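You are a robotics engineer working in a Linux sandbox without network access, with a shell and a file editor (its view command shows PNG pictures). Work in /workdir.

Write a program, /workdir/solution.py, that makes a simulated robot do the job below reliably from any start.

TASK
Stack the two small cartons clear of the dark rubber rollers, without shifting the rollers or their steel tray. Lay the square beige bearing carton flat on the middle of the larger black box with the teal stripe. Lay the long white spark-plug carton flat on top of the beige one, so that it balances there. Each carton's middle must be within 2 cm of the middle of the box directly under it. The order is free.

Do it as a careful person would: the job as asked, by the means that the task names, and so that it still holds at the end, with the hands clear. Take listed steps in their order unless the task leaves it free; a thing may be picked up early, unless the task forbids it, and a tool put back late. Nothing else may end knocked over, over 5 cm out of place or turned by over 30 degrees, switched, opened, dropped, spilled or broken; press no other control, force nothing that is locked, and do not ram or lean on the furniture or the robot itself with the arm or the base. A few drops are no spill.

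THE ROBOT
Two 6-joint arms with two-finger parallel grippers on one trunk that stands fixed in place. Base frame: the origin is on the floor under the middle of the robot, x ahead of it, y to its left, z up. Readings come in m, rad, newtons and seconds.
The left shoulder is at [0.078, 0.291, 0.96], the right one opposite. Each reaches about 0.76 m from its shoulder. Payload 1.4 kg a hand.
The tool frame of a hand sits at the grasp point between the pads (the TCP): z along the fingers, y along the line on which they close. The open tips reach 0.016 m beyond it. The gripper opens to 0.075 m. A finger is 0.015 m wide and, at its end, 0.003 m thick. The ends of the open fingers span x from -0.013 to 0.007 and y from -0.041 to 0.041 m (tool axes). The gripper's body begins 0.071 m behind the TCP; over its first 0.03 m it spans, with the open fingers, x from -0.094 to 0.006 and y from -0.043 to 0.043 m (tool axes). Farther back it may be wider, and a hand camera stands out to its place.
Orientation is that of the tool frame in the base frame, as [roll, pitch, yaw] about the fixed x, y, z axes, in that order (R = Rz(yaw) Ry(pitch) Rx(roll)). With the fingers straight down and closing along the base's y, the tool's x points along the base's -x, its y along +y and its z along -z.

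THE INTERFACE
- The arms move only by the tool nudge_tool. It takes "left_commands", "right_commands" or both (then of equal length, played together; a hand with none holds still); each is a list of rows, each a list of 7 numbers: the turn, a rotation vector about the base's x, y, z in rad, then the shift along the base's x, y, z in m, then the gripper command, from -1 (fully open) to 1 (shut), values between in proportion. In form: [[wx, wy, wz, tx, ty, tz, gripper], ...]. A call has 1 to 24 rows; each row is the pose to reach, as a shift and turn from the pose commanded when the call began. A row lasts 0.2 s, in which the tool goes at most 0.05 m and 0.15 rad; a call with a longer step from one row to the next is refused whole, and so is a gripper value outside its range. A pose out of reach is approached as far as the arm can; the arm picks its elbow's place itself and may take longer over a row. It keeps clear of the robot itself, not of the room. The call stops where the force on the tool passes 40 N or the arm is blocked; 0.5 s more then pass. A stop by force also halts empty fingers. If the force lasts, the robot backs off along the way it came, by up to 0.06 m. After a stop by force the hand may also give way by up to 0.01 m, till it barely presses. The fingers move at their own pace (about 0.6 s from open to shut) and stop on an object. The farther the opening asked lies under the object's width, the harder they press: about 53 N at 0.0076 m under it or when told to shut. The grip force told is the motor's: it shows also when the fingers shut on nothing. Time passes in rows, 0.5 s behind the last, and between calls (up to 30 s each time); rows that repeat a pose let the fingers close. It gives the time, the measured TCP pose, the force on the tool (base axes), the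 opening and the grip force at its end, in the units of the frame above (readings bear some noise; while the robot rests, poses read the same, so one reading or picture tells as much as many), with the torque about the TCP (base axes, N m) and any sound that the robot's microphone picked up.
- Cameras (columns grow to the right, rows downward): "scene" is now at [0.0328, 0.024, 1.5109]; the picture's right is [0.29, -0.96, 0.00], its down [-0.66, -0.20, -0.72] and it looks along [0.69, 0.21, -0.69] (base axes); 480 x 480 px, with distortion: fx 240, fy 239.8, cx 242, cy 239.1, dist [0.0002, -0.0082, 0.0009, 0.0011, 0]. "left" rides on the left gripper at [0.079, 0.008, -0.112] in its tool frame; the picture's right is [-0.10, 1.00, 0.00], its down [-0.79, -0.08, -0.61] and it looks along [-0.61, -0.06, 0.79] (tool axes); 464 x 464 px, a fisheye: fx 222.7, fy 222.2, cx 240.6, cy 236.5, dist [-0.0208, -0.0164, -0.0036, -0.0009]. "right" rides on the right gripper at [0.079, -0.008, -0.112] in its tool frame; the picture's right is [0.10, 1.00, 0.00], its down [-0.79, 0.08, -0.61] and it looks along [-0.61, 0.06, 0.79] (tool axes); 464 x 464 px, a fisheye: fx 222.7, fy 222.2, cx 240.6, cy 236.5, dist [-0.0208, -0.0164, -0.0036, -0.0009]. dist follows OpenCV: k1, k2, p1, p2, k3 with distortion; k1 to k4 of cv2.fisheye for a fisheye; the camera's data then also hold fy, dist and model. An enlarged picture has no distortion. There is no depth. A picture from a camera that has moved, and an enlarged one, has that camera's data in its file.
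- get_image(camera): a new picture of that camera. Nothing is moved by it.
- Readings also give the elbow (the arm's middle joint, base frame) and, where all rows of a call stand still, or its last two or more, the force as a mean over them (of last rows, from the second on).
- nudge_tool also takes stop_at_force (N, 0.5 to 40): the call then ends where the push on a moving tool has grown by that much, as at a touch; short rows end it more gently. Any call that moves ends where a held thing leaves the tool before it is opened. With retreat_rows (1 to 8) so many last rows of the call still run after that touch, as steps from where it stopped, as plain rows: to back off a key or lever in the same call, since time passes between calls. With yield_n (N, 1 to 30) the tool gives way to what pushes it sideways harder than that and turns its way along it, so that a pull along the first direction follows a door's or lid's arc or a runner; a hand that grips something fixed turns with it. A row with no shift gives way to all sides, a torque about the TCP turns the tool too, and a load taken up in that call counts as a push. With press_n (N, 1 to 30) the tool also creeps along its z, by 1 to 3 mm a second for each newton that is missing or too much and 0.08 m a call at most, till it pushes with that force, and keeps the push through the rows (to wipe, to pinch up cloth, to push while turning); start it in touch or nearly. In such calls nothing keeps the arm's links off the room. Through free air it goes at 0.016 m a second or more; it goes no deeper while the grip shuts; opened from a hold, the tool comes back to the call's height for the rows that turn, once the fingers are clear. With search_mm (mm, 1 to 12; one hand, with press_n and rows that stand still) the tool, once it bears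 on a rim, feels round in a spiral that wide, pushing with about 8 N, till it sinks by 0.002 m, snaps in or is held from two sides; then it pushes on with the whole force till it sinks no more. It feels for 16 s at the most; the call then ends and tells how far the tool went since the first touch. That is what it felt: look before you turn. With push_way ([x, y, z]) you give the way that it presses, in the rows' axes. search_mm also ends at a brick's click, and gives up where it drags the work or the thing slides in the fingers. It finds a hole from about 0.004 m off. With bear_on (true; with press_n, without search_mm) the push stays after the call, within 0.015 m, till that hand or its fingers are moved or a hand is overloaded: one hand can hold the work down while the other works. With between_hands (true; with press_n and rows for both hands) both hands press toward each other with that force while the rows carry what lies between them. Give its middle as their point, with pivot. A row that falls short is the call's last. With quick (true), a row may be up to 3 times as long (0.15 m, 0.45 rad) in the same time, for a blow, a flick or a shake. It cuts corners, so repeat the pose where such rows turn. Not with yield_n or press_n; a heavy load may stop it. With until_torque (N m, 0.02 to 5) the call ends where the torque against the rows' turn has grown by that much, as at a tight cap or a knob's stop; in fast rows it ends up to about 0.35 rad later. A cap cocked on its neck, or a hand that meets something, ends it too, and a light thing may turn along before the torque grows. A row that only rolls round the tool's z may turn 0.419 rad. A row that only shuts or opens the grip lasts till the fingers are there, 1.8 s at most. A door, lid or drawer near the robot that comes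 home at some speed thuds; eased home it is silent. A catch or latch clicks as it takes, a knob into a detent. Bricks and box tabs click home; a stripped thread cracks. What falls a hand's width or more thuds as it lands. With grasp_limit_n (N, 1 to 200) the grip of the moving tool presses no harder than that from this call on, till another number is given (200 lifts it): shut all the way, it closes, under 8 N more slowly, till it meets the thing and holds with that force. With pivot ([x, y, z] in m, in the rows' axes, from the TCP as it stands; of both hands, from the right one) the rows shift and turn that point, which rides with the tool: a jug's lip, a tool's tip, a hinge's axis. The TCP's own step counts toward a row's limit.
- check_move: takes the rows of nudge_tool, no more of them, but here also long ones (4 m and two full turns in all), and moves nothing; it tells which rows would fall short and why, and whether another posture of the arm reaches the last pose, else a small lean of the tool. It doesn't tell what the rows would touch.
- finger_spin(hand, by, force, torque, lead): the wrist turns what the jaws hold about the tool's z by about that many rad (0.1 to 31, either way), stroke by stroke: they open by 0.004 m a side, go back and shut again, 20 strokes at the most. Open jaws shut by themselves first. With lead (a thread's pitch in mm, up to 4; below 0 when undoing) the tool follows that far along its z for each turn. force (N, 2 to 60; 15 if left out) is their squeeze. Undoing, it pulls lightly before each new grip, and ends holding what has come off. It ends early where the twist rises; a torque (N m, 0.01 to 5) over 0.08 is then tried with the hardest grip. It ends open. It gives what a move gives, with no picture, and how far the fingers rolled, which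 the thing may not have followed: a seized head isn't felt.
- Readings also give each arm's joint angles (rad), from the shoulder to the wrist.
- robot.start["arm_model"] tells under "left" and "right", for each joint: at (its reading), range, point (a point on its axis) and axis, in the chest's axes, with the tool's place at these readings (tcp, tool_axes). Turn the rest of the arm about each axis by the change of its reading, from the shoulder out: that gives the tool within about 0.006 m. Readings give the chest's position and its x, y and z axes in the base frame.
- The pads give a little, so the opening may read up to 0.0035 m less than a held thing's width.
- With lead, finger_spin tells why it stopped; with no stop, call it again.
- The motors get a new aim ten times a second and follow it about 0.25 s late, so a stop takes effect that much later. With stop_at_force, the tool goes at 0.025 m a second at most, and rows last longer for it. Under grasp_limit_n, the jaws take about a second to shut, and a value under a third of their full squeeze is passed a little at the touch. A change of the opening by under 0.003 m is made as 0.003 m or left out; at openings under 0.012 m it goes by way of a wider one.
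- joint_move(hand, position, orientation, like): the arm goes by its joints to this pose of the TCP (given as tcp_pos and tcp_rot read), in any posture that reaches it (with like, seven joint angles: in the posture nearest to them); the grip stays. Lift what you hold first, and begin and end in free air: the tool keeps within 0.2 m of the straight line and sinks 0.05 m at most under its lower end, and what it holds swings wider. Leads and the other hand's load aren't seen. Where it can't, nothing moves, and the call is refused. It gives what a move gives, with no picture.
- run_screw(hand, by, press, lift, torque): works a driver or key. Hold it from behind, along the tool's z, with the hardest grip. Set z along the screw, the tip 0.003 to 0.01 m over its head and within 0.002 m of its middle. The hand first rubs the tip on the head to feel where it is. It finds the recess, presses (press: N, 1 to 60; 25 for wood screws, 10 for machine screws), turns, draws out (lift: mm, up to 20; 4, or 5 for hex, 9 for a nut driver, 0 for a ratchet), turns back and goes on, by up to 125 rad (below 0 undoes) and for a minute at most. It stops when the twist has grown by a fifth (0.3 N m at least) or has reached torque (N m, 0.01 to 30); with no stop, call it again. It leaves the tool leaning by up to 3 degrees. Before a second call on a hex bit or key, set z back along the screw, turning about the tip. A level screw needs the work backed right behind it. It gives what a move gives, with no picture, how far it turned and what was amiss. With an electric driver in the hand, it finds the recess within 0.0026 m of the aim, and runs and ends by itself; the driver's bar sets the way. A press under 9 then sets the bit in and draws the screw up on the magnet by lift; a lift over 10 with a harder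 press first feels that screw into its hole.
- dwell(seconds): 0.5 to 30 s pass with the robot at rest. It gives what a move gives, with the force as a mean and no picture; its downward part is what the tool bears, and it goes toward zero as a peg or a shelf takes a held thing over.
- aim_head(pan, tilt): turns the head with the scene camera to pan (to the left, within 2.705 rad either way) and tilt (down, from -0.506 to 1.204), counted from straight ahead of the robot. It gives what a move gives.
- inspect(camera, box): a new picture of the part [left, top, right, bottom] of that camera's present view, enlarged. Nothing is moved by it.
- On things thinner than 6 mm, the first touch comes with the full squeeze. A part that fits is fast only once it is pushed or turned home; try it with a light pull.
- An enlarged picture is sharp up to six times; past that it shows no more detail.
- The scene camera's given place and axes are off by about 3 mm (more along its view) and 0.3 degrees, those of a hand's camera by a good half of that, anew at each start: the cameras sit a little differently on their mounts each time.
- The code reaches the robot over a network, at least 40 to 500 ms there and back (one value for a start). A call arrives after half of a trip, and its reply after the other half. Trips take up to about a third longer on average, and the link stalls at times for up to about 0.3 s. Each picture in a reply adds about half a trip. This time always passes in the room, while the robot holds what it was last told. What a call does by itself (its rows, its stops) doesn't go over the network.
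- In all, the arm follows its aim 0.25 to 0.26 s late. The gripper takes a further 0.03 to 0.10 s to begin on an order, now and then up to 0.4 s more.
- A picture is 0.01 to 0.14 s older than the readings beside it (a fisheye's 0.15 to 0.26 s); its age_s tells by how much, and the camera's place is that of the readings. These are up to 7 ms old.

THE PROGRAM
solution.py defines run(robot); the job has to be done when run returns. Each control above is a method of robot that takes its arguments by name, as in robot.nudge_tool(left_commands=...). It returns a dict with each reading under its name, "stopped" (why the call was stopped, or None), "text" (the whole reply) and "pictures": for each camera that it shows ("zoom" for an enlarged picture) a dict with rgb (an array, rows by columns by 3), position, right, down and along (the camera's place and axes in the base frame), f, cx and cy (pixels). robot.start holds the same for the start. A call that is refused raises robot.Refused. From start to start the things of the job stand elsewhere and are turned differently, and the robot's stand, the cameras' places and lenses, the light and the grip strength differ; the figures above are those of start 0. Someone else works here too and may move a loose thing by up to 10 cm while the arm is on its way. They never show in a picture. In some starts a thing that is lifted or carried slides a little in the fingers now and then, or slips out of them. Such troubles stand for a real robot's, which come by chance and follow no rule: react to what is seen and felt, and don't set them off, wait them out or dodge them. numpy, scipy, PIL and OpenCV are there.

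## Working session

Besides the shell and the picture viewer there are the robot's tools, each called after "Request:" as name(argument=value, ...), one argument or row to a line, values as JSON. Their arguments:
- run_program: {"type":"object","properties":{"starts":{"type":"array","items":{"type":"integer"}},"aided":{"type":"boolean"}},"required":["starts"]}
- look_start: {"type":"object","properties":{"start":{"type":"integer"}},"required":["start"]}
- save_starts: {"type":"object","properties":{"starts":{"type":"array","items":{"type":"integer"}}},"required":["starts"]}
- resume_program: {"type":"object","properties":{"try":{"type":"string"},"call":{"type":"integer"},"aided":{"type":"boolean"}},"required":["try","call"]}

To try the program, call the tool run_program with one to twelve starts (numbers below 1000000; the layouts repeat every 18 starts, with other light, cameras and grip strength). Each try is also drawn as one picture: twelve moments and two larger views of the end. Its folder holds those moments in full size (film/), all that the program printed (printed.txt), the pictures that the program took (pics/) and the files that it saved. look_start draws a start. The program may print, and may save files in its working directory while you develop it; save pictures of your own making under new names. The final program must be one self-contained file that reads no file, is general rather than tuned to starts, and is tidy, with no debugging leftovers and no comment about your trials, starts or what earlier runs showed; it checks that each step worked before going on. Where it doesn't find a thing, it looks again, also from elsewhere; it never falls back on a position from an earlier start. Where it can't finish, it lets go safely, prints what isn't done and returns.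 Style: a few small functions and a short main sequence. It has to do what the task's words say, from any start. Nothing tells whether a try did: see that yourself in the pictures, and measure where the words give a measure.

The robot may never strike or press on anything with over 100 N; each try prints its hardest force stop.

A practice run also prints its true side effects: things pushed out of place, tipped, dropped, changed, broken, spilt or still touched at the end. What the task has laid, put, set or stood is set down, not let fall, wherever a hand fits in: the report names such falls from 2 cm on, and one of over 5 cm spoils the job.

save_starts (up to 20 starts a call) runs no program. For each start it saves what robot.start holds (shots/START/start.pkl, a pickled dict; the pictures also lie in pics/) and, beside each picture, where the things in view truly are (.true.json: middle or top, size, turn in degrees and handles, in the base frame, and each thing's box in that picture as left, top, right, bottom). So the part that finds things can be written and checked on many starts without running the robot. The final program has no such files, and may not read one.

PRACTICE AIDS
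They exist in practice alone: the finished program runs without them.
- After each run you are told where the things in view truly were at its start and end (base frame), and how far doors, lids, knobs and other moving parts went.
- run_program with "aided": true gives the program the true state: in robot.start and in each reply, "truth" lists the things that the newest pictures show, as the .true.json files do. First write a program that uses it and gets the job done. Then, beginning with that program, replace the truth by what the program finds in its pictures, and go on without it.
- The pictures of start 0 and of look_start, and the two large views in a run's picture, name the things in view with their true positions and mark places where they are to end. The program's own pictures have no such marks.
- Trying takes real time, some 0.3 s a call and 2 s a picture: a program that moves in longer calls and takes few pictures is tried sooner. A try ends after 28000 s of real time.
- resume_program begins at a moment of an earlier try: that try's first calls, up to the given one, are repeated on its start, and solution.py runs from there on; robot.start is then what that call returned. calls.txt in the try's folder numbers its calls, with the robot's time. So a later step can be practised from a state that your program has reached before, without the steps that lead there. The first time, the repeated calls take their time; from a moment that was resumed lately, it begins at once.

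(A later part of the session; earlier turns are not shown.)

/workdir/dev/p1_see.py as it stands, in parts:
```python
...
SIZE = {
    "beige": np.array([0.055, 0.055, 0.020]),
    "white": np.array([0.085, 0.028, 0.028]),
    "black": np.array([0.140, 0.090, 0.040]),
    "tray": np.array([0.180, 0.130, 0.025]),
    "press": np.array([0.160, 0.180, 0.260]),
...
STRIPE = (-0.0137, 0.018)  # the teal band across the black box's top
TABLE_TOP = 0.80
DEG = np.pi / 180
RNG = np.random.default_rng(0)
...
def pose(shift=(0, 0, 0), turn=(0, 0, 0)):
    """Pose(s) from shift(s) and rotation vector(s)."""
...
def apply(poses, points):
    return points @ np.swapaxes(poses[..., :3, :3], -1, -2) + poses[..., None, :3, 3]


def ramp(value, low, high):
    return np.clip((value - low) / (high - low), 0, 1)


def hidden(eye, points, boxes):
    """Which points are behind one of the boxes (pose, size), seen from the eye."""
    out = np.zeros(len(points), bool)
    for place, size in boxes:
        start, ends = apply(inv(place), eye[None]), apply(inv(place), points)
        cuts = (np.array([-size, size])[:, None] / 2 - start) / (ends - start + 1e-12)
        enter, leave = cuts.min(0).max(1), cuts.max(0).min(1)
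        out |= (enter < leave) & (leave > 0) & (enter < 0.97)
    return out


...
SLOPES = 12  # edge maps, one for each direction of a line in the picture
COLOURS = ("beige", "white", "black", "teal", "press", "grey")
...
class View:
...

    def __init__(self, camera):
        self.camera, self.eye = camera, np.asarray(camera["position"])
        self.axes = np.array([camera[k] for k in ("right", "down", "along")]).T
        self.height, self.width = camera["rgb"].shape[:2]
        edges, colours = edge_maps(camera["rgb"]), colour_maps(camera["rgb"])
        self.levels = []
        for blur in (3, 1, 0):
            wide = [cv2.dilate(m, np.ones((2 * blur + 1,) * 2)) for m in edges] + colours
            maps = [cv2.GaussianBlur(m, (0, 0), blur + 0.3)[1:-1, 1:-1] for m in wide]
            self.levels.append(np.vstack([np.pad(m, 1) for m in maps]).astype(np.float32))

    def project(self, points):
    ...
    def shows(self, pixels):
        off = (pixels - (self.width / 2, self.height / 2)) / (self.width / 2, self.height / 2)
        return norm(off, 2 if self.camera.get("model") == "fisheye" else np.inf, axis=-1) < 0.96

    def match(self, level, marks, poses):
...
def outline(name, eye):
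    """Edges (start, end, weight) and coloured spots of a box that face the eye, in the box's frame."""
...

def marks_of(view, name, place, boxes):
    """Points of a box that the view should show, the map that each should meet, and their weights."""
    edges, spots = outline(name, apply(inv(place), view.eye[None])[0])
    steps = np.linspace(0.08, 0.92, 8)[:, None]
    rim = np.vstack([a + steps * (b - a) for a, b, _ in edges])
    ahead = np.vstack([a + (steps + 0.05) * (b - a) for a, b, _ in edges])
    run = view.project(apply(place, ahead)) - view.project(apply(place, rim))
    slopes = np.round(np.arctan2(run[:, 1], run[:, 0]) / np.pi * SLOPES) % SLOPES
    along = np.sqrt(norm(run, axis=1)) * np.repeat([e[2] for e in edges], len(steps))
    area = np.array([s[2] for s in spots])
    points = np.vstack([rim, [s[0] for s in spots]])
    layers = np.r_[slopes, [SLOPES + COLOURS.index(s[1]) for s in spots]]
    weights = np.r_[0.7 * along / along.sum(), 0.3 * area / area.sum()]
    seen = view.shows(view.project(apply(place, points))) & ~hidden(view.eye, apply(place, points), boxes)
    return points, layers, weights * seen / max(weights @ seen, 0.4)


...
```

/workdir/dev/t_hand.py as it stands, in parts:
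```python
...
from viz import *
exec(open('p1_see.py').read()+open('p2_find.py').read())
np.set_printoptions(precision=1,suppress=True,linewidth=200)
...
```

View /tmp/m.png

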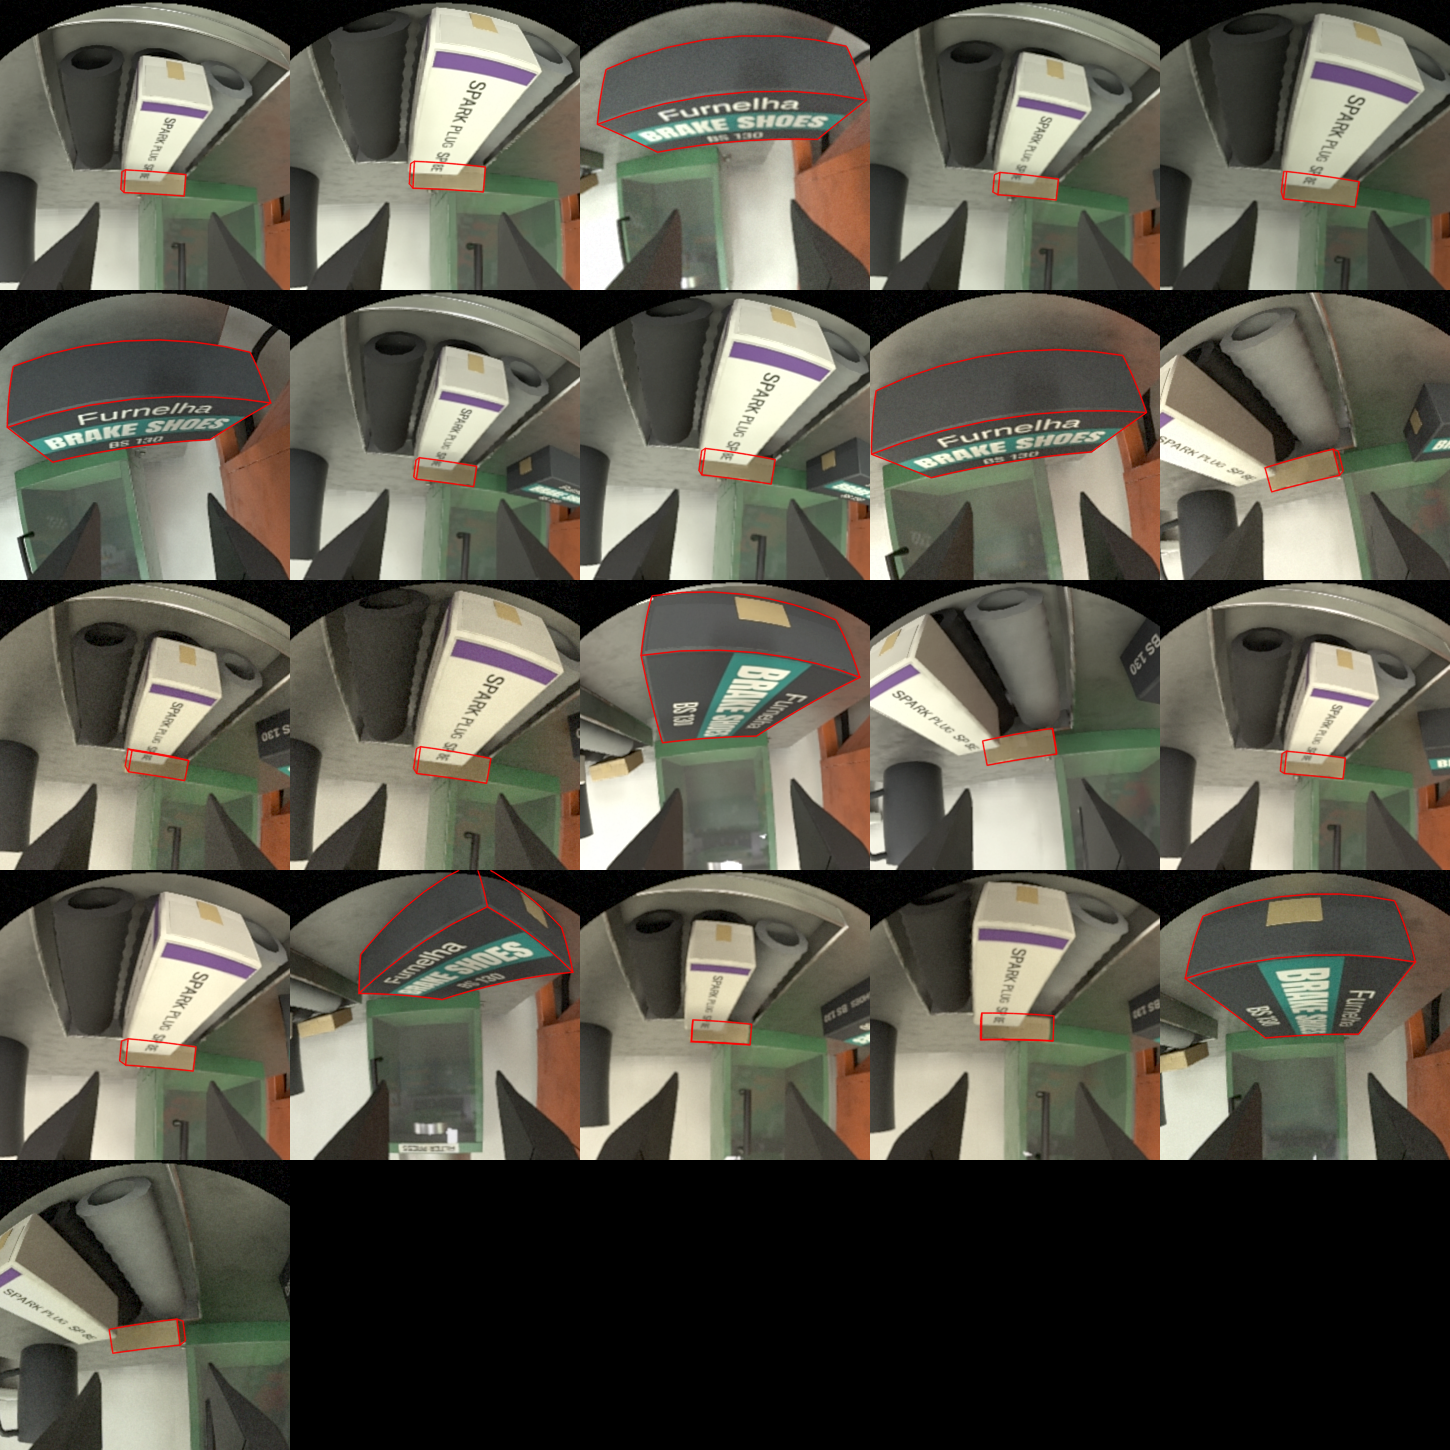

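```bash
cd /workdir/dev
python3 - <<'E'
s=open('p1_see.py').read()
s=s[:s.index('def marks_of')]
s=s.replace('''    def __init__(self, camera):
        self.camera, self.eye = camera, np.asarray(camera["position"])
        self.axes = np.array([camera[k] for k in ("right", "down", "along")]).T
''','''    def __init__(self, camera, frame=np.eye(4)):
        self.camera, self.eye = camera, apply(frame, np.array([camera["position"]]))[0]
        self.axes = frame[:3, :3] @ np.array([camera[k] for k in ("right", "down", "along")]).T
''')
s=s.replace('''        off = (pixels - (self.width / 2, self.height / 2)) / (self.width / 2, self.height / 2)
        return norm(off, 2 if self.camera.get("model") == "fisheye" else np.inf, axis=-1) < 0.96
''','''        inside = ((pixels > 4) & (pixels < (self.width - 5, self.height - 5))).all(-1)
        if self.camera.get("model") == "fisheye":
            inside &= norm(pixels - (self.camera["cx"], self.camera["cy"]), axis=-1) < 0.485 * self.width
        return inside
''')
s=s.replace('''def hidden(eye''','''def unit(vectors):
    return vectors / norm(vectors, axis=-1, keepdims=True)


def difference(start, goal):
    """The shift and the rotation vector, in base axes, that lead from one pose to another."""
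    return goal[:3, 3] - start[:3, 3], Rotation.from_matrix(goal[:3, :3] @ start[:3, :3].T).as_rotvec()


def boxes_of(things, without=()):
    return [(place, SIZE[name]) for name, place in things.items() if name not in without]


def distance(points, boxes):
    """Signed distance from each point to the nearest of the boxes (pose, size)."""
    nearest = np.full(points.shape[:-1], np.inf)
    for place, size in boxes:
        over = abs((points - place[:3, 3]) @ place[:3, :3]) - np.asarray(size) / 2
        nearest = np.minimum(nearest, norm(over.clip(0), axis=-1) + over.max(-1).clip(None, 0))
    return nearest


def hidden(eye''').replace('np.array([-size, size])[:, None] / 2','np.outer((-0.5, 0.5), size)[:, None]')
s+='''def marks_of(view, name, place, boxes=()):
    """Points of a box that the view should show, the map that each should meet, and their weights."""
    edges, spots = outline(name, apply(inv(place), view.eye[None])[0])
    steps = np.linspace(0.08, 0.92, 8)[:, None]
    rim = apply(place, np.vstack([a + steps * (b - a) for a, b, _ in edges]))
    ahead = apply(place, np.vstack([a + (steps + 0.05) * (b - a) for a, b, _ in edges]))
    run = view.project(ahead) - view.project(rim)
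    slopes = np.round(np.arctan2(run[:, 1], run[:, 0]) / np.pi * SLOPES) % SLOPES
    along = np.sqrt(norm(run, axis=1) + 1e-6) * np.repeat([e[2] for e in edges], len(steps))
    area = np.array([s[2] for s in spots])
    points = np.vstack([rim, apply(place, np.array([s[0] for s in spots]))])
    layers = np.r_[slopes, [SLOPES + COLOURS.index(s[1]) for s in spots]]
    weights = np.r_[0.7 * along / along.sum(), 0.3 * area / area.sum()]
    seen = view.shows(view.project(points)) & ~hidden(view.eye, points, boxes)
    return points, layers, weights * seen / max(weights @ seen, 0.4)


def fit(view, things, frame, spread, boxes=(), count=150):
    """The common move that lays the things on their picture, and their match (by differential evolution).

    spread: how far they may be off, as three shifts along and three turns about the frame's axes.
    boxes: what may hide them.
    """
    def moves(z):
        return frame @ pose(z[:, :3] * spread[:3], z[:, 3:] * spread[3:]) @ inv(frame)

    def marks_after(move):
        moved = {name: move @ place for name, place in things.items()}
        each = [marks_of(view, name, moved[name], [*boxes, *boxes_of(moved, [name])]) for name in moved]
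        points, layers, weights = (np.concatenate(part) for part in zip(*each))
        return apply(inv(move), points), layers, weights / max(weights.sum(), 1)

    def score(z):
        return view.match(level, marks, moves(z)) - 0.004 * (z ** 2).sum(1)

    crowd, best = RNG.normal(size=(count * 10, 6)) * (np.asarray(spread) > 0), np.eye(4)
    for level in range(3):
        marks = marks_after(best)
        crowd = crowd[np.argsort(-score(crowd))[:count]]
        scores = score(crowd)
        for _ in range(20):
            leaders = crowd[RNG.choice(np.argsort(-scores)[:count // 4], count)]
            step = leaders - crowd + RNG.permutation(crowd) - RNG.permutation(crowd)
            trial = crowd + RNG.uniform(0.3, 1, (count, 1)) * step
            gain = score(trial) - scores
            crowd[gain > 0], scores = trial[gain > 0], scores + gain.clip(0)
        best = moves(crowd[[scores.argmax()]])[0]
    return best, float(view.match(2, marks_after(best), np.eye(4)[None])[0])
'''
s=s.replace('''TABLE_TOP = 0.80
''','''CARTONS = ("white", "beige")
TABLE_TOP = 0.80
''')
open('p1_see.py','w').write(s)
E
cat > p2_find.py <<'E'


def find(view, name, middle, reach, step, boxes=()):
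    """Search all turns and a grid of places round the middle for a box; gives its pose and match."""
    height = TABLE_TOP + (0.04 if name in CARTONS else SIZE[name][2] / 2)
    grid = np.array(list(product(*(np.arange(-r, r, step) for r in reach), [0])))
    turns = {"press": 1, "beige": 90, "white": 180}.get(name, 360)
    seeds = []
    for turn in range(0, turns, 15):
        place = pose((*middle[:2], height), (0, 0, turn * DEG))
        scores = view.match(0, marks_of(view, name, place), pose(grid))
        seeds.append((scores.max(), pose(grid[scores.argmax()]) @ place))
    found = []
    for _, place in sorted(seeds, key=lambda seed: -seed[0])[:4]:
        frame, spread = pose(place[:3, 3]), (0.008, 0.008, 0, 0, 0, 0.15)
        if name in CARTONS:
            frame[:3, :3], spread = view.axes, (0.007, 0.007, 0.025, 0.15, 0.15, 0.15)
        move, match = fit(view, {name: place}, frame, spread, boxes)
        found.append((move @ place, match))
    return max(found, key=lambda one: one[1])


# ---------------------------------------------------------------- the workplace

# Fixed parts of the workplace as (middle, size), counted from the middle of the green press.
TABLE = ((-0.11, -0.12, -0.15), (0.49, 0.60, 0.04))
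FIXTURES = (
    TABLE,
    ((-0.185, 0.54, 0.07), (0.53, 0.60, 0.52)),  # blast cabinet
    ((-0.47, 0.34, 0.005), (0.04, 0.06, 0.08)),  # its valve
    ((-0.105, -0.065, 0.02), (0.04, 0.02, 0.12)),  # handle of the press
    ((-0.02, -0.34, -0.05), (0.26, 0.17, 0.16)),  # corner with the jug
)
ROLLERS = ((0, 0, 0.007), (0.12, 0.107, 0.033))  # counted from the middle of the tray


def solids(world, without=()):
    """All that the hands have to keep clear of, as boxes."""
    fixed = [(pose(world["press"][:3, 3] + middle), size) for middle, size in FIXTURES]
    return [*fixed, (world["tray"] @ pose(ROLLERS[0]), ROLLERS[1]), *boxes_of(world, without)]


def table_middle(world):
    """The middle of the table's front part, where the work lies."""
    return np.r_[world["press"][:2, 3] + TABLE[0][:2] - (0.08, 0), TABLE_TOP]


def skin(name):
    """Points all over a box, in its frame."""
    return np.array([p for p in product(np.linspace(-1, 1, 5), repeat=3) if max(map(abs, p)) == 1]) * SIZE[name] / 2


def lean(place):
    return np.arccos(min(abs(place[2, 2]), 1))


def settle(world, name, place, eye):
    """One picture tells distance badly, so slide a carton along the line of sight till it rests on something."""
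    if lean(place) < 8 * DEG:
        place = pose(place[:3, 3], (0, 0, np.arctan2(place[1, 0], place[0, 0])))
    slides = np.linspace(-0.04, 0.04, 81)
    places = pose(np.outer(slides, unit(place[:3, 3] - eye))) @ place
    gaps = distance(apply(places, skin(name)), solids(world, [name])).min(1)
    return places[np.argmin(abs(gaps) + 0.05 * abs(slides))]


def rests_on(world, name, base, within):
    """Whether a carton lies flat on top of another box, within that distance of its middle."""
    offset = world[name][:3, 3] - world[base][:3, 3]
    gap = offset[2] - (SIZE[name][2] + SIZE[base][2]) / 2
    return norm(offset[:2]) < within and abs(gap) < 0.006 and lean(world[name]) < 8 * DEG


def pixel_box(view, middle, radius):
    u, v = view.project(middle)
    half = min(view.camera["f"] * radius / norm(middle - view.eye), u, v, view.width - u, view.height - v)
    return [round(float(side)) for side in (u - half, v - half, u + half, v + half)]


def read_table(view, world, names):
    """Find the named things in a view and put them into the world; gives those that were not found."""
    seen = {}
    for name in ("white", "beige", "black", "tray"):
        if name in names:
            place, match = find(view, name, table_middle(world), (0.18, 0.3), 0.008, boxes_of(seen))
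            if match > FOUND[name]:
                seen[name] = place
    world.update({name: seen[name] for name in seen if name not in CARTONS})
    for name in reversed(CARTONS):
        if name in seen and "tray" in world:
            world[name] = settle(world, name, seen[name], view.eye)
    return [name for name in names if name not in world]


FOUND = {"press": 0.4, "tray": 0.35, "black": 0.45, "beige": 0.5, "white": 0.55}
E
cat > p3_plan.py <<'E'


# ---------------------------------------------------------------- planning

SHOULDER = {"left": (0.06, 0.3, 0.96), "right": (0.06, -0.3, 0.96)}
UPPER_ARM, FOREARM = 0.264, 0.252
WRIST = (-0.044, 0, -0.166)  # in the tool frame
WIDEST = 0.075
OPENING = {"beige": WIDEST, "white": 0.056}
TIP_ROOM = {"beige": 0.005, "white": 0.008}  # from the fingertips down to the held carton's underside
# Balls (x, y, z, radius) in the tool frame that fill a finger (y from its pad) and the rest of the hand.
FINGER = np.array([(x, r, z, r) for z, r, back in (
    (0.014, 0.002, -0.008), (0.005, 0.003, -0.012), (-0.005, 0.004, -0.018), (-0.015, 0.005, -0.025),
    (-0.027, 0.007, -0.035), (-0.04, 0.009, -0.05), (-0.06, 0.012, -0.08)) for x in (0.007 - r, back)])
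HAND = np.array([(x, y, -0.085, 0.024) for x in (-0.015, -0.072) for y in (-0.025, 0.025)] + [
    (0.05, 0, -0.125, 0.012), (-0.044, 0, -0.13, 0.035), (-0.044, 0, -0.18, 0.045), (-0.11, 0, -0.17, 0.035)])
CAMERA = {"left": (0.088, 0.008, -0.124, 0.016), "right": (0.088, -0.008, -0.124, 0.016)}


def tool(place, heading, tilt):
    """Tool pose with level pads, its fingers leaning from straight down by tilt toward the heading."""
    return pose(place, (0, 0, heading)) @ pose(turn=(0, np.pi - tilt, 0))


def raised(tools, height):
    """Tool pose(s) on the way up from a grasp: higher and a little nearer to the robot."""
    back = unit(np.cross((0, 0, 1), tools[..., :3, 1]))
    return pose(height * (0.35 * back + (0, 0, 1))) @ tools


def posture(arm, tools):
    """For each tool pose: the reach left over, the wrist's sideways bend and roll, and points along the forearm."""
    tools, up = tools @ inv(arm.error), np.array([0, 0, 1])
    centre = apply(tools, np.array([WRIST]))[:, 0] - SHOULDER[arm.side]
    out = unit(centre * (1, 1, 0))
    across = np.cross(up, out)
    bend = (tools[:, :3, 2] * across).sum(1)
    link = unit(tools[:, :3, 2] - bend[:, None] * across)
    roll = np.arccos((np.cross(across, link) * tools[:, :3, 0]).sum(1).clip(-1, 1))
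    wrist = centre - 0.074 * link - 0.02 * out
    span = norm(wrist, axis=1)
    fold = np.arccos(((UPPER_ARM ** 2 + span ** 2 - FOREARM ** 2) / (2 * UPPER_ARM * span)).clip(-1, 1))
    rise = (np.arcsin(wrist[:, 2] / span) + fold)[:, None]
    elbow = UPPER_ARM * (np.cos(rise) * out + np.sin(rise) * up)
    forearm = np.linspace(elbow, wrist, 6, axis=1) + (0.02 * out + SHOULDER[arm.side])[:, None]
    return UPPER_ARM + FOREARM - span, abs(np.arcsin(bend)), roll, forearm


def room(arm, tools, width, boxes):
    """For each tool pose, the gap that the fingers keep from the boxes, and that of the rest of the arm."""
    finger = FINGER + (0, width / 2, 0, 0)
    fingers, hand = np.vstack([finger, finger * (1, -1, 1, 1)]), np.vstack([HAND, CAMERA[arm.side]])
    gaps = [(distance(apply(tools, balls[:, :3]), boxes) - balls[:, 3]).min(1) for balls in (fingers, hand)]
    return gaps[0], np.minimum(gaps[1], distance(posture(arm, tools)[3], boxes).min(1) - 0.04)


def strain(arm, tools, width, boxes, care):
    """How awkward it is to come down to each tool pose; infinite where the margins (times care) are not kept."""
    spare, bend, roll, _ = posture(arm, tools)
    cost = ramp(spare, 0.03, 0.005) + 0.6 * bend ** 2 + 0.3 * roll ** 2
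    cost[(spare < 0.003 + 0.004 * care) | (bend > 1.2) | (roll > 1.85)] = np.inf
    for height in (0, 0.03, 0.07):
        left = np.isfinite(cost)
        if left.any():
            fingers, rest = room(arm, raised(tools[left], height), width, boxes)
            tight = (fingers < 0.002 * care - 0.001) | (rest < 0.004 + 0.006 * care)
            cost[left] += np.where(tight, np.inf, ramp(fingers, 0.004, 0) + 2 * ramp(rest, 0.03, 0.005) ** 2)
    return cost


def grasps(arm, world, name, care):
    """Ways to take a carton by two sides, best first, as (cost, tool pose, the carton's pose in the shut hand)."""
    ways = []
    sides = range(0, 360, 90 if name == "beige" else 180)
    for side, skew, tilt, back in product(sides, (0, -6, 6, -11, 11), range(0, 76, 3), (0, 0.007)):
        sin, cos = np.sin(tilt * DEG), np.cos(tilt * DEG)
        height = TIP_ROOM[name] + 0.016 * cos + 0.007 * sin - SIZE[name][2] / 2
        ways.append((side, skew, tilt, -0.007 * sin - back, height, (skew / 10) ** 2 + 50 * back))
    side, skew, tilt, along, height, cost = np.array(ways).T
    square = pose(turn=np.outer(side * DEG, (0, 0, 1))) @ pose(
        np.c_[along, 0 * along, height], np.outer(np.pi - tilt * DEG, (0, 1, 0)))
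    tools = world[name] @ pose(turn=np.outer(skew * DEG, (0, 0, 1))) @ square
    cost = cost + strain(arm, tools, OPENING[name], solids(world, [name]), care) + ((tilt - 35) / 50) ** 2
    return [(cost[i], tools[i], inv(square[i])) for i in np.argsort(cost) if np.isfinite(cost[i])]


def landings(name, held, spot, turns=range(0, 360, 10), leans=(0, -5, 5, -10, 10)):
    """Tool poses that set a held carton on a spot, flat or one edge first, with the cost of that lean."""
    turn, tip = np.array(list(product(turns, leans))).T * DEG
    across = np.round(held[1, :3])
    cartons = pose(spot, np.outer(turn, (0, 0, 1))) @ pose(turn=np.outer(tip, across))
    cartons[:, 2, 3] += spot[2] - apply(cartons, skin(name))[..., 2].min(1)
    return cartons @ inv(held), 1.2 * (tip / (10 * DEG)) ** 2


def best_landing(arm, world, name, held, spot, care):
    """The best way to set a held carton on a spot, as (cost, tool pose)."""
    tools, cost = landings(name, held, spot)
    cost = cost + strain(arm, tools, OPENING[name], solids(world, [name]), care)
    return cost.min(), tools[cost.argmin()]


def best_transfer(arms, world, name, spot, care=1):
    """The best way to bring a carton to a spot in one go, as (cost, arm, grasp, held pose, landing); or None."""
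    best, limit = None, np.inf
    for arm in arms:
        tried = []
        for cost, grasp, held in grasps(arm, world, name, care):
            if cost < limit and not any(np.allclose(held, other) for other in tried):
                tried.append(held)
                more, landing = best_landing(arm, world, name, held, spot, care)
                if cost + more < limit:
                    best, limit = (cost + more, arm, grasp, held, landing), cost + more
    return best


def top_of(world, name):
    return world[name][:3, 3] + (0, 0, SIZE[name][2] / 2)


def free_spots(world, name):
    """Places on the table with room for a carton, those that suit both arms first."""
    middle, size = world["press"][:3, 3] + TABLE[0], np.array(TABLE[1])
    radius = norm(SIZE[name][:2]) / 2
    ranges = (np.arange(radius - size[i] / 2 + 0.01, size[i] / 2 - radius, 0.02) + middle[i] for i in (0, 1))
    spots = np.array(list(product(*ranges, [TABLE_TOP])))
    gaps = distance(spots + (0, 0, 0.01), solids(world, [name])[1:]) - radius
    farthest = np.max([norm((spots - shoulder)[:, :2], axis=1) for shoulder in SHOULDER.values()], 0)
    return [spots[i] for i in np.argsort(farthest - 2 * gaps.clip(0, 0.04)) if gaps[i] > 0.015]


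def waypoint(arms, world, name, goal):
    """A place on the table that a carton can be brought to, and from there on to its goal; or None."""
    for spot in free_spots(world, name)[:40]:
        first = best_transfer(arms, world, name, spot)
        if first and best_transfer(arms, {**world, name: settle(world, name, first[4] @ first[3], spot + (0, 0, 1))},
                                   name, goal):
            return spot
    return None


def next_step(arms, world):
    """What to move next, as (carton, the box to lay it on or None, the spot); None if nothing can be done."""
    name, base = ("white", "beige") if rests_on(world, "beige", "black", 0.012) else ("beige", "black")
    goal = top_of(world, base)
    if name == "beige":
        burdens = world["white"][2, 3] > TABLE_TOP + 0.035 and any(
            norm((world["white"] - world[other])[:2, 3]) < reach for other, reach in (("beige", 0.05), ("black", 0.09)))
        if burdens or not any(grasps(arm, world, name, 1) for arm in arms):
            spot = waypoint(arms, world, "white", goal + (0, 0, SIZE["beige"][2]))
            return None if spot is None else ("white", None, spot)
    if best_transfer(arms, world, name, goal):
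        return name, base, goal
    spot = waypoint(arms, world, name, goal)
    return None if spot is None else (name, None, spot)
E
cat > t_plan.py <<'E'
import sys,time,json
exec(open('p1_see.py').read()+open('p2_find.py').read()+open('p3_plan.py').read())
np.set_printoptions(precision=3,suppress=True,linewidth=200)
NM={'bearing box':'beige','spark plug box':'white','brake shoe box':'black','steel parts tray':'tray'}
class A:
    def __init__(s,side): s.side=side; s.error=np.eye(4)
def truth(i):
    T={}
    for c in ['scene','left','right']:
        for t in json.load(open(f'/workdir/shots/{i}/pics/000_{c}.true.json'))['things']:
            if t['name'] in NM: T[NM[t['name']]]=pose(t['centre'],Rotation.from_euler('ZY',[t['yaw'],t['tilt']],degrees=True).as_rotvec())
    T['tray']=pose(T['white'][:3,3]+[.033,0,-.0375]); T['press']=pose(T['tray'][:3,3]*[1,1,0]+[.24,.13,.93])
    return T
def desc(arm,T,W,name):
    z=T[:3,2]; sp,b,r,_=posture(arm,T[None]); f,h=room(arm,T[None],OPENING[name],solids(W,[name]))
    return f'hd {np.degrees(np.arctan2(-T[0,1],T[1,1])):.0f} tl {np.degrees(np.arccos(-z[2])):.0f} sp {sp[0]*1e3:.0f} f {f[0]*1e3:.0f} h {h[0]*1e3:.0f}'
if __name__=='__main__':
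  for i in range(18):
    W=truth(i); arms=[A('left'),A('right')]
    print('--',i)
    for k in range(6):
        if rests_on(W,'beige','black',.012) and rests_on(W,'white','beige',.012): break
        t0=time.time(); st=next_step(arms,W)
        if st is None: print('   STUCK'); break
        name,base,spot=st
        c,arm,g,held,land=best_transfer(arms,W,name,spot)
        print(f'   {name}->{base or spot[:2]} {arm.side} {c:.1f} | {desc(arm,g,W,name)} | {desc(arm,land,W,name)} lean {lean(land@held)/DEG:.0f} {time.time()-t0:.1f}s')
        P=land@held; W[name]=pose(spot+[0,0,SIZE[name][2]/2],(0,0,np.arctan2(P[1,0],P[0,0])))
E
python3 t_plan.py
```

```text
-- 0
   beige->black left 2.7 | hd -6 tl 52 sp 26 f 7 h 15 | hd -0 tl 67 sp 206 f 8 h 26 lean 5 0.1s
   white->beige left 0.2 | hd -0 tl 39 sp 33 f 9 h 78 | hd -10 tl 39 sp 94 f 9 h 60 lean 0 0.1s
-- 1
   beige->black left 2.0 | hd -6 tl 46 sp 30 f 6 h 17 | hd -10 tl 61 sp 164 f 8 h 29 lean 5 0.1s
   white->beige left 0.1 | hd -0 tl 33 sp 43 f 9 h 81 | hd -10 tl 33 sp 41 f 9 h 72 lean 0 0.1s
-- 2
   beige->black right 2.2 | hd -0 tl 40 sp 18 f 8 h 14 | hd 40 tl 60 sp 23 f 6 h 29 lean 0 0.1s
   white->beige left 0.5 | hd -0 tl 51 sp 37 f 9 h 71 | hd -0 tl 51 sp 126 f 9 h 33 lean 0 0.2s
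-- 3
   white->[ 0.56  -0.245] right 0.1 | hd -0 tl 33 sp 42 f 9 h 81 | hd 10 tl 33 sp 120 f 9 h 81 lean 0 0.3s
   beige->black right 1.8 | hd -0 tl 49 sp 9 f 9 h 27 | hd 40 tl 69 sp 59 f 6 h 29 lean 0 0.0s
   white->beige right 0.3 | hd 10 tl 63 sp 233 f 9 h 51 | hd 40 tl 63 sp 33 f 9 h 54 lean 0 0.1s
-- 4
   beige->black left 2.6 | hd -6 tl 52 sp 26 f 7 h 15 | hd -0 tl 67 sp 205 f 8 h 27 lean 5 0.1s
   white->beige left 0.2 | hd -0 tl 39 sp 33 f 9 h 78 | hd -10 tl 39 sp 94 f 9 h 66 lean 0 0.1s
-- 5
   beige->black left 3.1 | hd -10 tl 46 sp 11 f 6 h 29 | hd -10 tl 61 sp 118 f 8 h 29 lean 5 0.1s
   white->beige left 0.2 | hd -0 tl 42 sp 43 f 9 h 77 | hd -10 tl 42 sp 34 f 9 h 52 lean 0 0.1s
-- 6
   white->[ 0.56  -0.245] right 0.1 | hd -0 tl 33 sp 42 f 9 h 81 | hd 10 tl 33 sp 120 f 9 h 81 lean 0 0.3s
   beige->black right 2.0 | hd -0 tl 49 sp 9 f 9 h 27 | hd 10 tl 69 sp 66 f 6 h 25 lean 0 0.1s
   white->beige right 0.2 | hd 10 tl 57 sp 215 f 9 h 58 | hd 30 tl 57 sp 36 f 9 h 47 lean 0 0.1s
-- 7
   beige->black left 2.3 | hd -6 tl 52 sp 26 f 7 h 15 | hd -10 tl 72 sp 245 f 6 h 32 lean 0 0.1s
   white->beige left 0.2 | hd -0 tl 39 sp 33 f 9 h 78 | hd -10 tl 39 sp 114 f 9 h 67 lean 0 0.1s
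-- 8
   beige->black left 2.3 | hd -6 tl 52 sp 26 f 7 h 15 | hd -20 tl 72 sp 264 f 6 h 36 lean 0 0.1s
   white->beige right 0.2 | hd -0 tl 45 sp 104 f 9 h 75 | hd 40 tl 45 sp 32 f 9 h 74 lean 0 0.2s
-- 9
   beige->black right 2.5 | hd -0 tl 40 sp 18 f 8 h 14 | hd 30 tl 60 sp 16 f 6 h 29 lean 0 0.1s
   white->beige left 0.4 | hd -0 tl 51 sp 37 f 9 h 71 | hd -10 tl 51 sp 82 f 9 h 38 lean 0 0.1s
-- 10
   beige->black left 2.6 | hd -6 tl 52 sp 26 f 7 h 15 | hd -0 tl 67 sp 209 f 8 h 28 lean 5 0.1s
   white->beige left 0.2 | hd -0 tl 39 sp 33 f 9 h 78 | hd -10 tl 39 sp 97 f 9 h 60 lean 0 0.1s
-- 11
   beige->black right 1.9 | hd 6 tl 37 sp 13 f 7 h 21 | hd 40 tl 57 sp 96 f 6 h 45 lean 0 0.1s
   white->beige right 0.2 | hd -0 tl 45 sp 131 f 9 h 75 | hd 40 tl 45 sp 38 f 9 h 75 lean 0 0.2s
-- 12
   beige->black left 1.7 | hd -6 tl 46 sp 30 f 6 h 17 | hd -10 tl 66 sp 240 f 6 h 43 lean 0 0.1s
   white->beige left 0.1 | hd -0 tl 30 sp 32 f 9 h 83 | hd -10 tl 30 sp 84 f 9 h 83 lean 0 0.1s
-- 13
   beige->black left 3.1 | hd -10 tl 46 sp 11 f 6 h 29 | hd -20 tl 61 sp 118 f 8 h 29 lean 5 0.1s
   white->beige left 0.2 | hd -0 tl 42 sp 43 f 9 h 77 | hd -20 tl 42 sp 35 f 9 h 53 lean 0 0.1s
-- 14
   beige->black left 2.8 | hd -6 tl 52 sp 26 f 7 h 15 | hd -0 tl 67 sp 193 f 8 h 22 lean 5 0.1s
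   white->beige left 0.2 | hd -0 tl 39 sp 33 f 9 h 78 | hd -20 tl 39 sp 84 f 9 h 66 lean 0 0.1s
-- 15
   beige->black right 1.9 | hd 6 tl 37 sp 13 f 7 h 21 | hd 40 tl 57 sp 61 f 6 h 41 lean 0 0.1s
   white->beige right 0.3 | hd -0 tl 54 sp 164 f 9 h 70 | hd 40 tl 54 sp 39 f 9 h 69 lean 0 0.2s
-- 16
   white->[ 0.56  -0.245] right 0.1 | hd -0 tl 33 sp 42 f 9 h 81 | hd 10 tl 33 sp 120 f 9 h 81 lean 0 0.3s
   beige->black right 2.2 | hd -0 tl 49 sp 9 f 9 h 27 | hd 20 tl 69 sp 34 f 6 h 19 lean 0 0.1s
   white->beige right 0.5 | hd 10 tl 69 sp 247 f 9 h 44 | hd 30 tl 69 sp 33 f 9 h 28 lean 0 0.2s
-- 17
   beige->black left 2.3 | hd -6 tl 52 sp 26 f 7 h 15 | hd -20 tl 72 sp 254 f 6 h 36 lean 0 0.1s
   white->beige left 0.2 | hd -0 tl 39 sp 33 f 9 h 78 | hd -20 tl 39 sp 122 f 9 h 78 lean 0 0.1s
```

```bash
cd /workdir; ls dev; wc -l dev/p*.py; python3 - <<'E'
import pickle
L=pickle.load(open('runs/004_start41/log.pkl','rb'))
print(list(L[0][2].keys()))
import numpy as np
last=None
for tag,k,r in L:
    if tag=='pose': h=k; last=r
    elif last is not None:
        print(tag,np.round((np.array(r[h+'_tcp_pos'])-last[h+'_tcp_pos'])*1000,1), round(r['clock']-last['clock'],2), r['pictures'][h]['age_s'])
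E
```

```text
kin.py
mont.py
p1_see.py
p2_find.py
p3_plan.py
t_hand.py
t_plan.py
t_scene.py
viz.py
  226 dev/p1_see.py
   95 dev/p2_find.py
  155 dev/p3_plan.py
  476 total
['stopped', 'text', 'taken', 'truth', 'pictures']Traceback (most recent call last):
  File "<stdin>", line 9, in <module>
KeyError: 'right_tcp_pos'
```

```bash
cd /workdir; python3 - <<'E'
import pickle, numpy as np
from scipy.spatial.transform import Rotation as Rot
np.set_printoptions(precision=1,suppress=True)
for st in (41,102):
  L=pickle.load(open(f'runs/004_start{st}/log.pkl','rb'))
  print(L[0][2]['taken'], L[0][2]['text'][:200])
  last=None
  for tag,k,r in L:
    if tag=='pose': h=k; last=r
    elif last is not None:
        c=r['pictures'][h]; R=Rot.from_euler('xyz',last[h+'_tcp_rot']).as_matrix()
        print(tag,h,R.T@(c['position']-last[h+'_tcp_pos'])*1000, R.T@c['along']*1000, c['age_s'], last[h+'_force'])
E
```

```text
 taken
spark hover right [  78.8   -8.2 -112.6] [-609.1   60.1  790.9] 0.213 [-5.7, -3.4, -2.0]
spark near right [  78.9   -8.6 -112.8] [-608.9   60.5  791. ] 0.218 [-4.8, -2.7, -0.9]
bear high right [  78.8   -8.6 -112.5] [-608.7   59.8  791.1] 0.213 [4.9, 3.4, -0.9]
bear hover right [  78.8   -8.4 -112.7] [-610.    58.9  790.2] 0.221 [-6.4, -2.8, -1.0]
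black high left [  77.8    7.3 -111.6] [-609.4  -58.5  790.8] 0.179 [-12.7, 3.8, -3.0]
black hover left [  78.1    7.  -111.6] [-608.3  -59.2  791.4] 0.187 [3.2, -1.3, 0.7]
bear hover left [  77.8    7.3 -111.7] [-608.2  -59.6  791.5] 0.162 [-2.8, 3.2, 0.8]
 taken
spark hover right [  78.5   -9.  -113. ] [-606.8   61.5  792.5] 0.228 [2.7, 1.8, 2.4]
spark near right [  78.6   -8.5 -113.1] [-607.6   60.3  792. ] 0.231 [3.1, 2.3, 2.5]
bear high right [  78.2   -8.3 -112.9] [-609.    59.1  791. ] 0.234 [1.0, 1.4, -1.0]
bear hover right [  78.5   -8.6 -112.8] [-608.8   59.3  791. ] 0.237 [-5.3, -2.4, -0.2]
black high left [  78.1    6.7 -111.8] [-608.1  -59.4  791.6] 0.232 [-2.7, -0.3, -0.1]
black hover left [  78.1    6.9 -111.8] [-608.5  -60.6  791.3] 0.234 [-0.7, 0.3, 1.3]
bear hover left [  77.6    6.9 -111.8] [-607.1  -60.2  792.4] 0.233 [-4.7, 2.2, 1.5]
```

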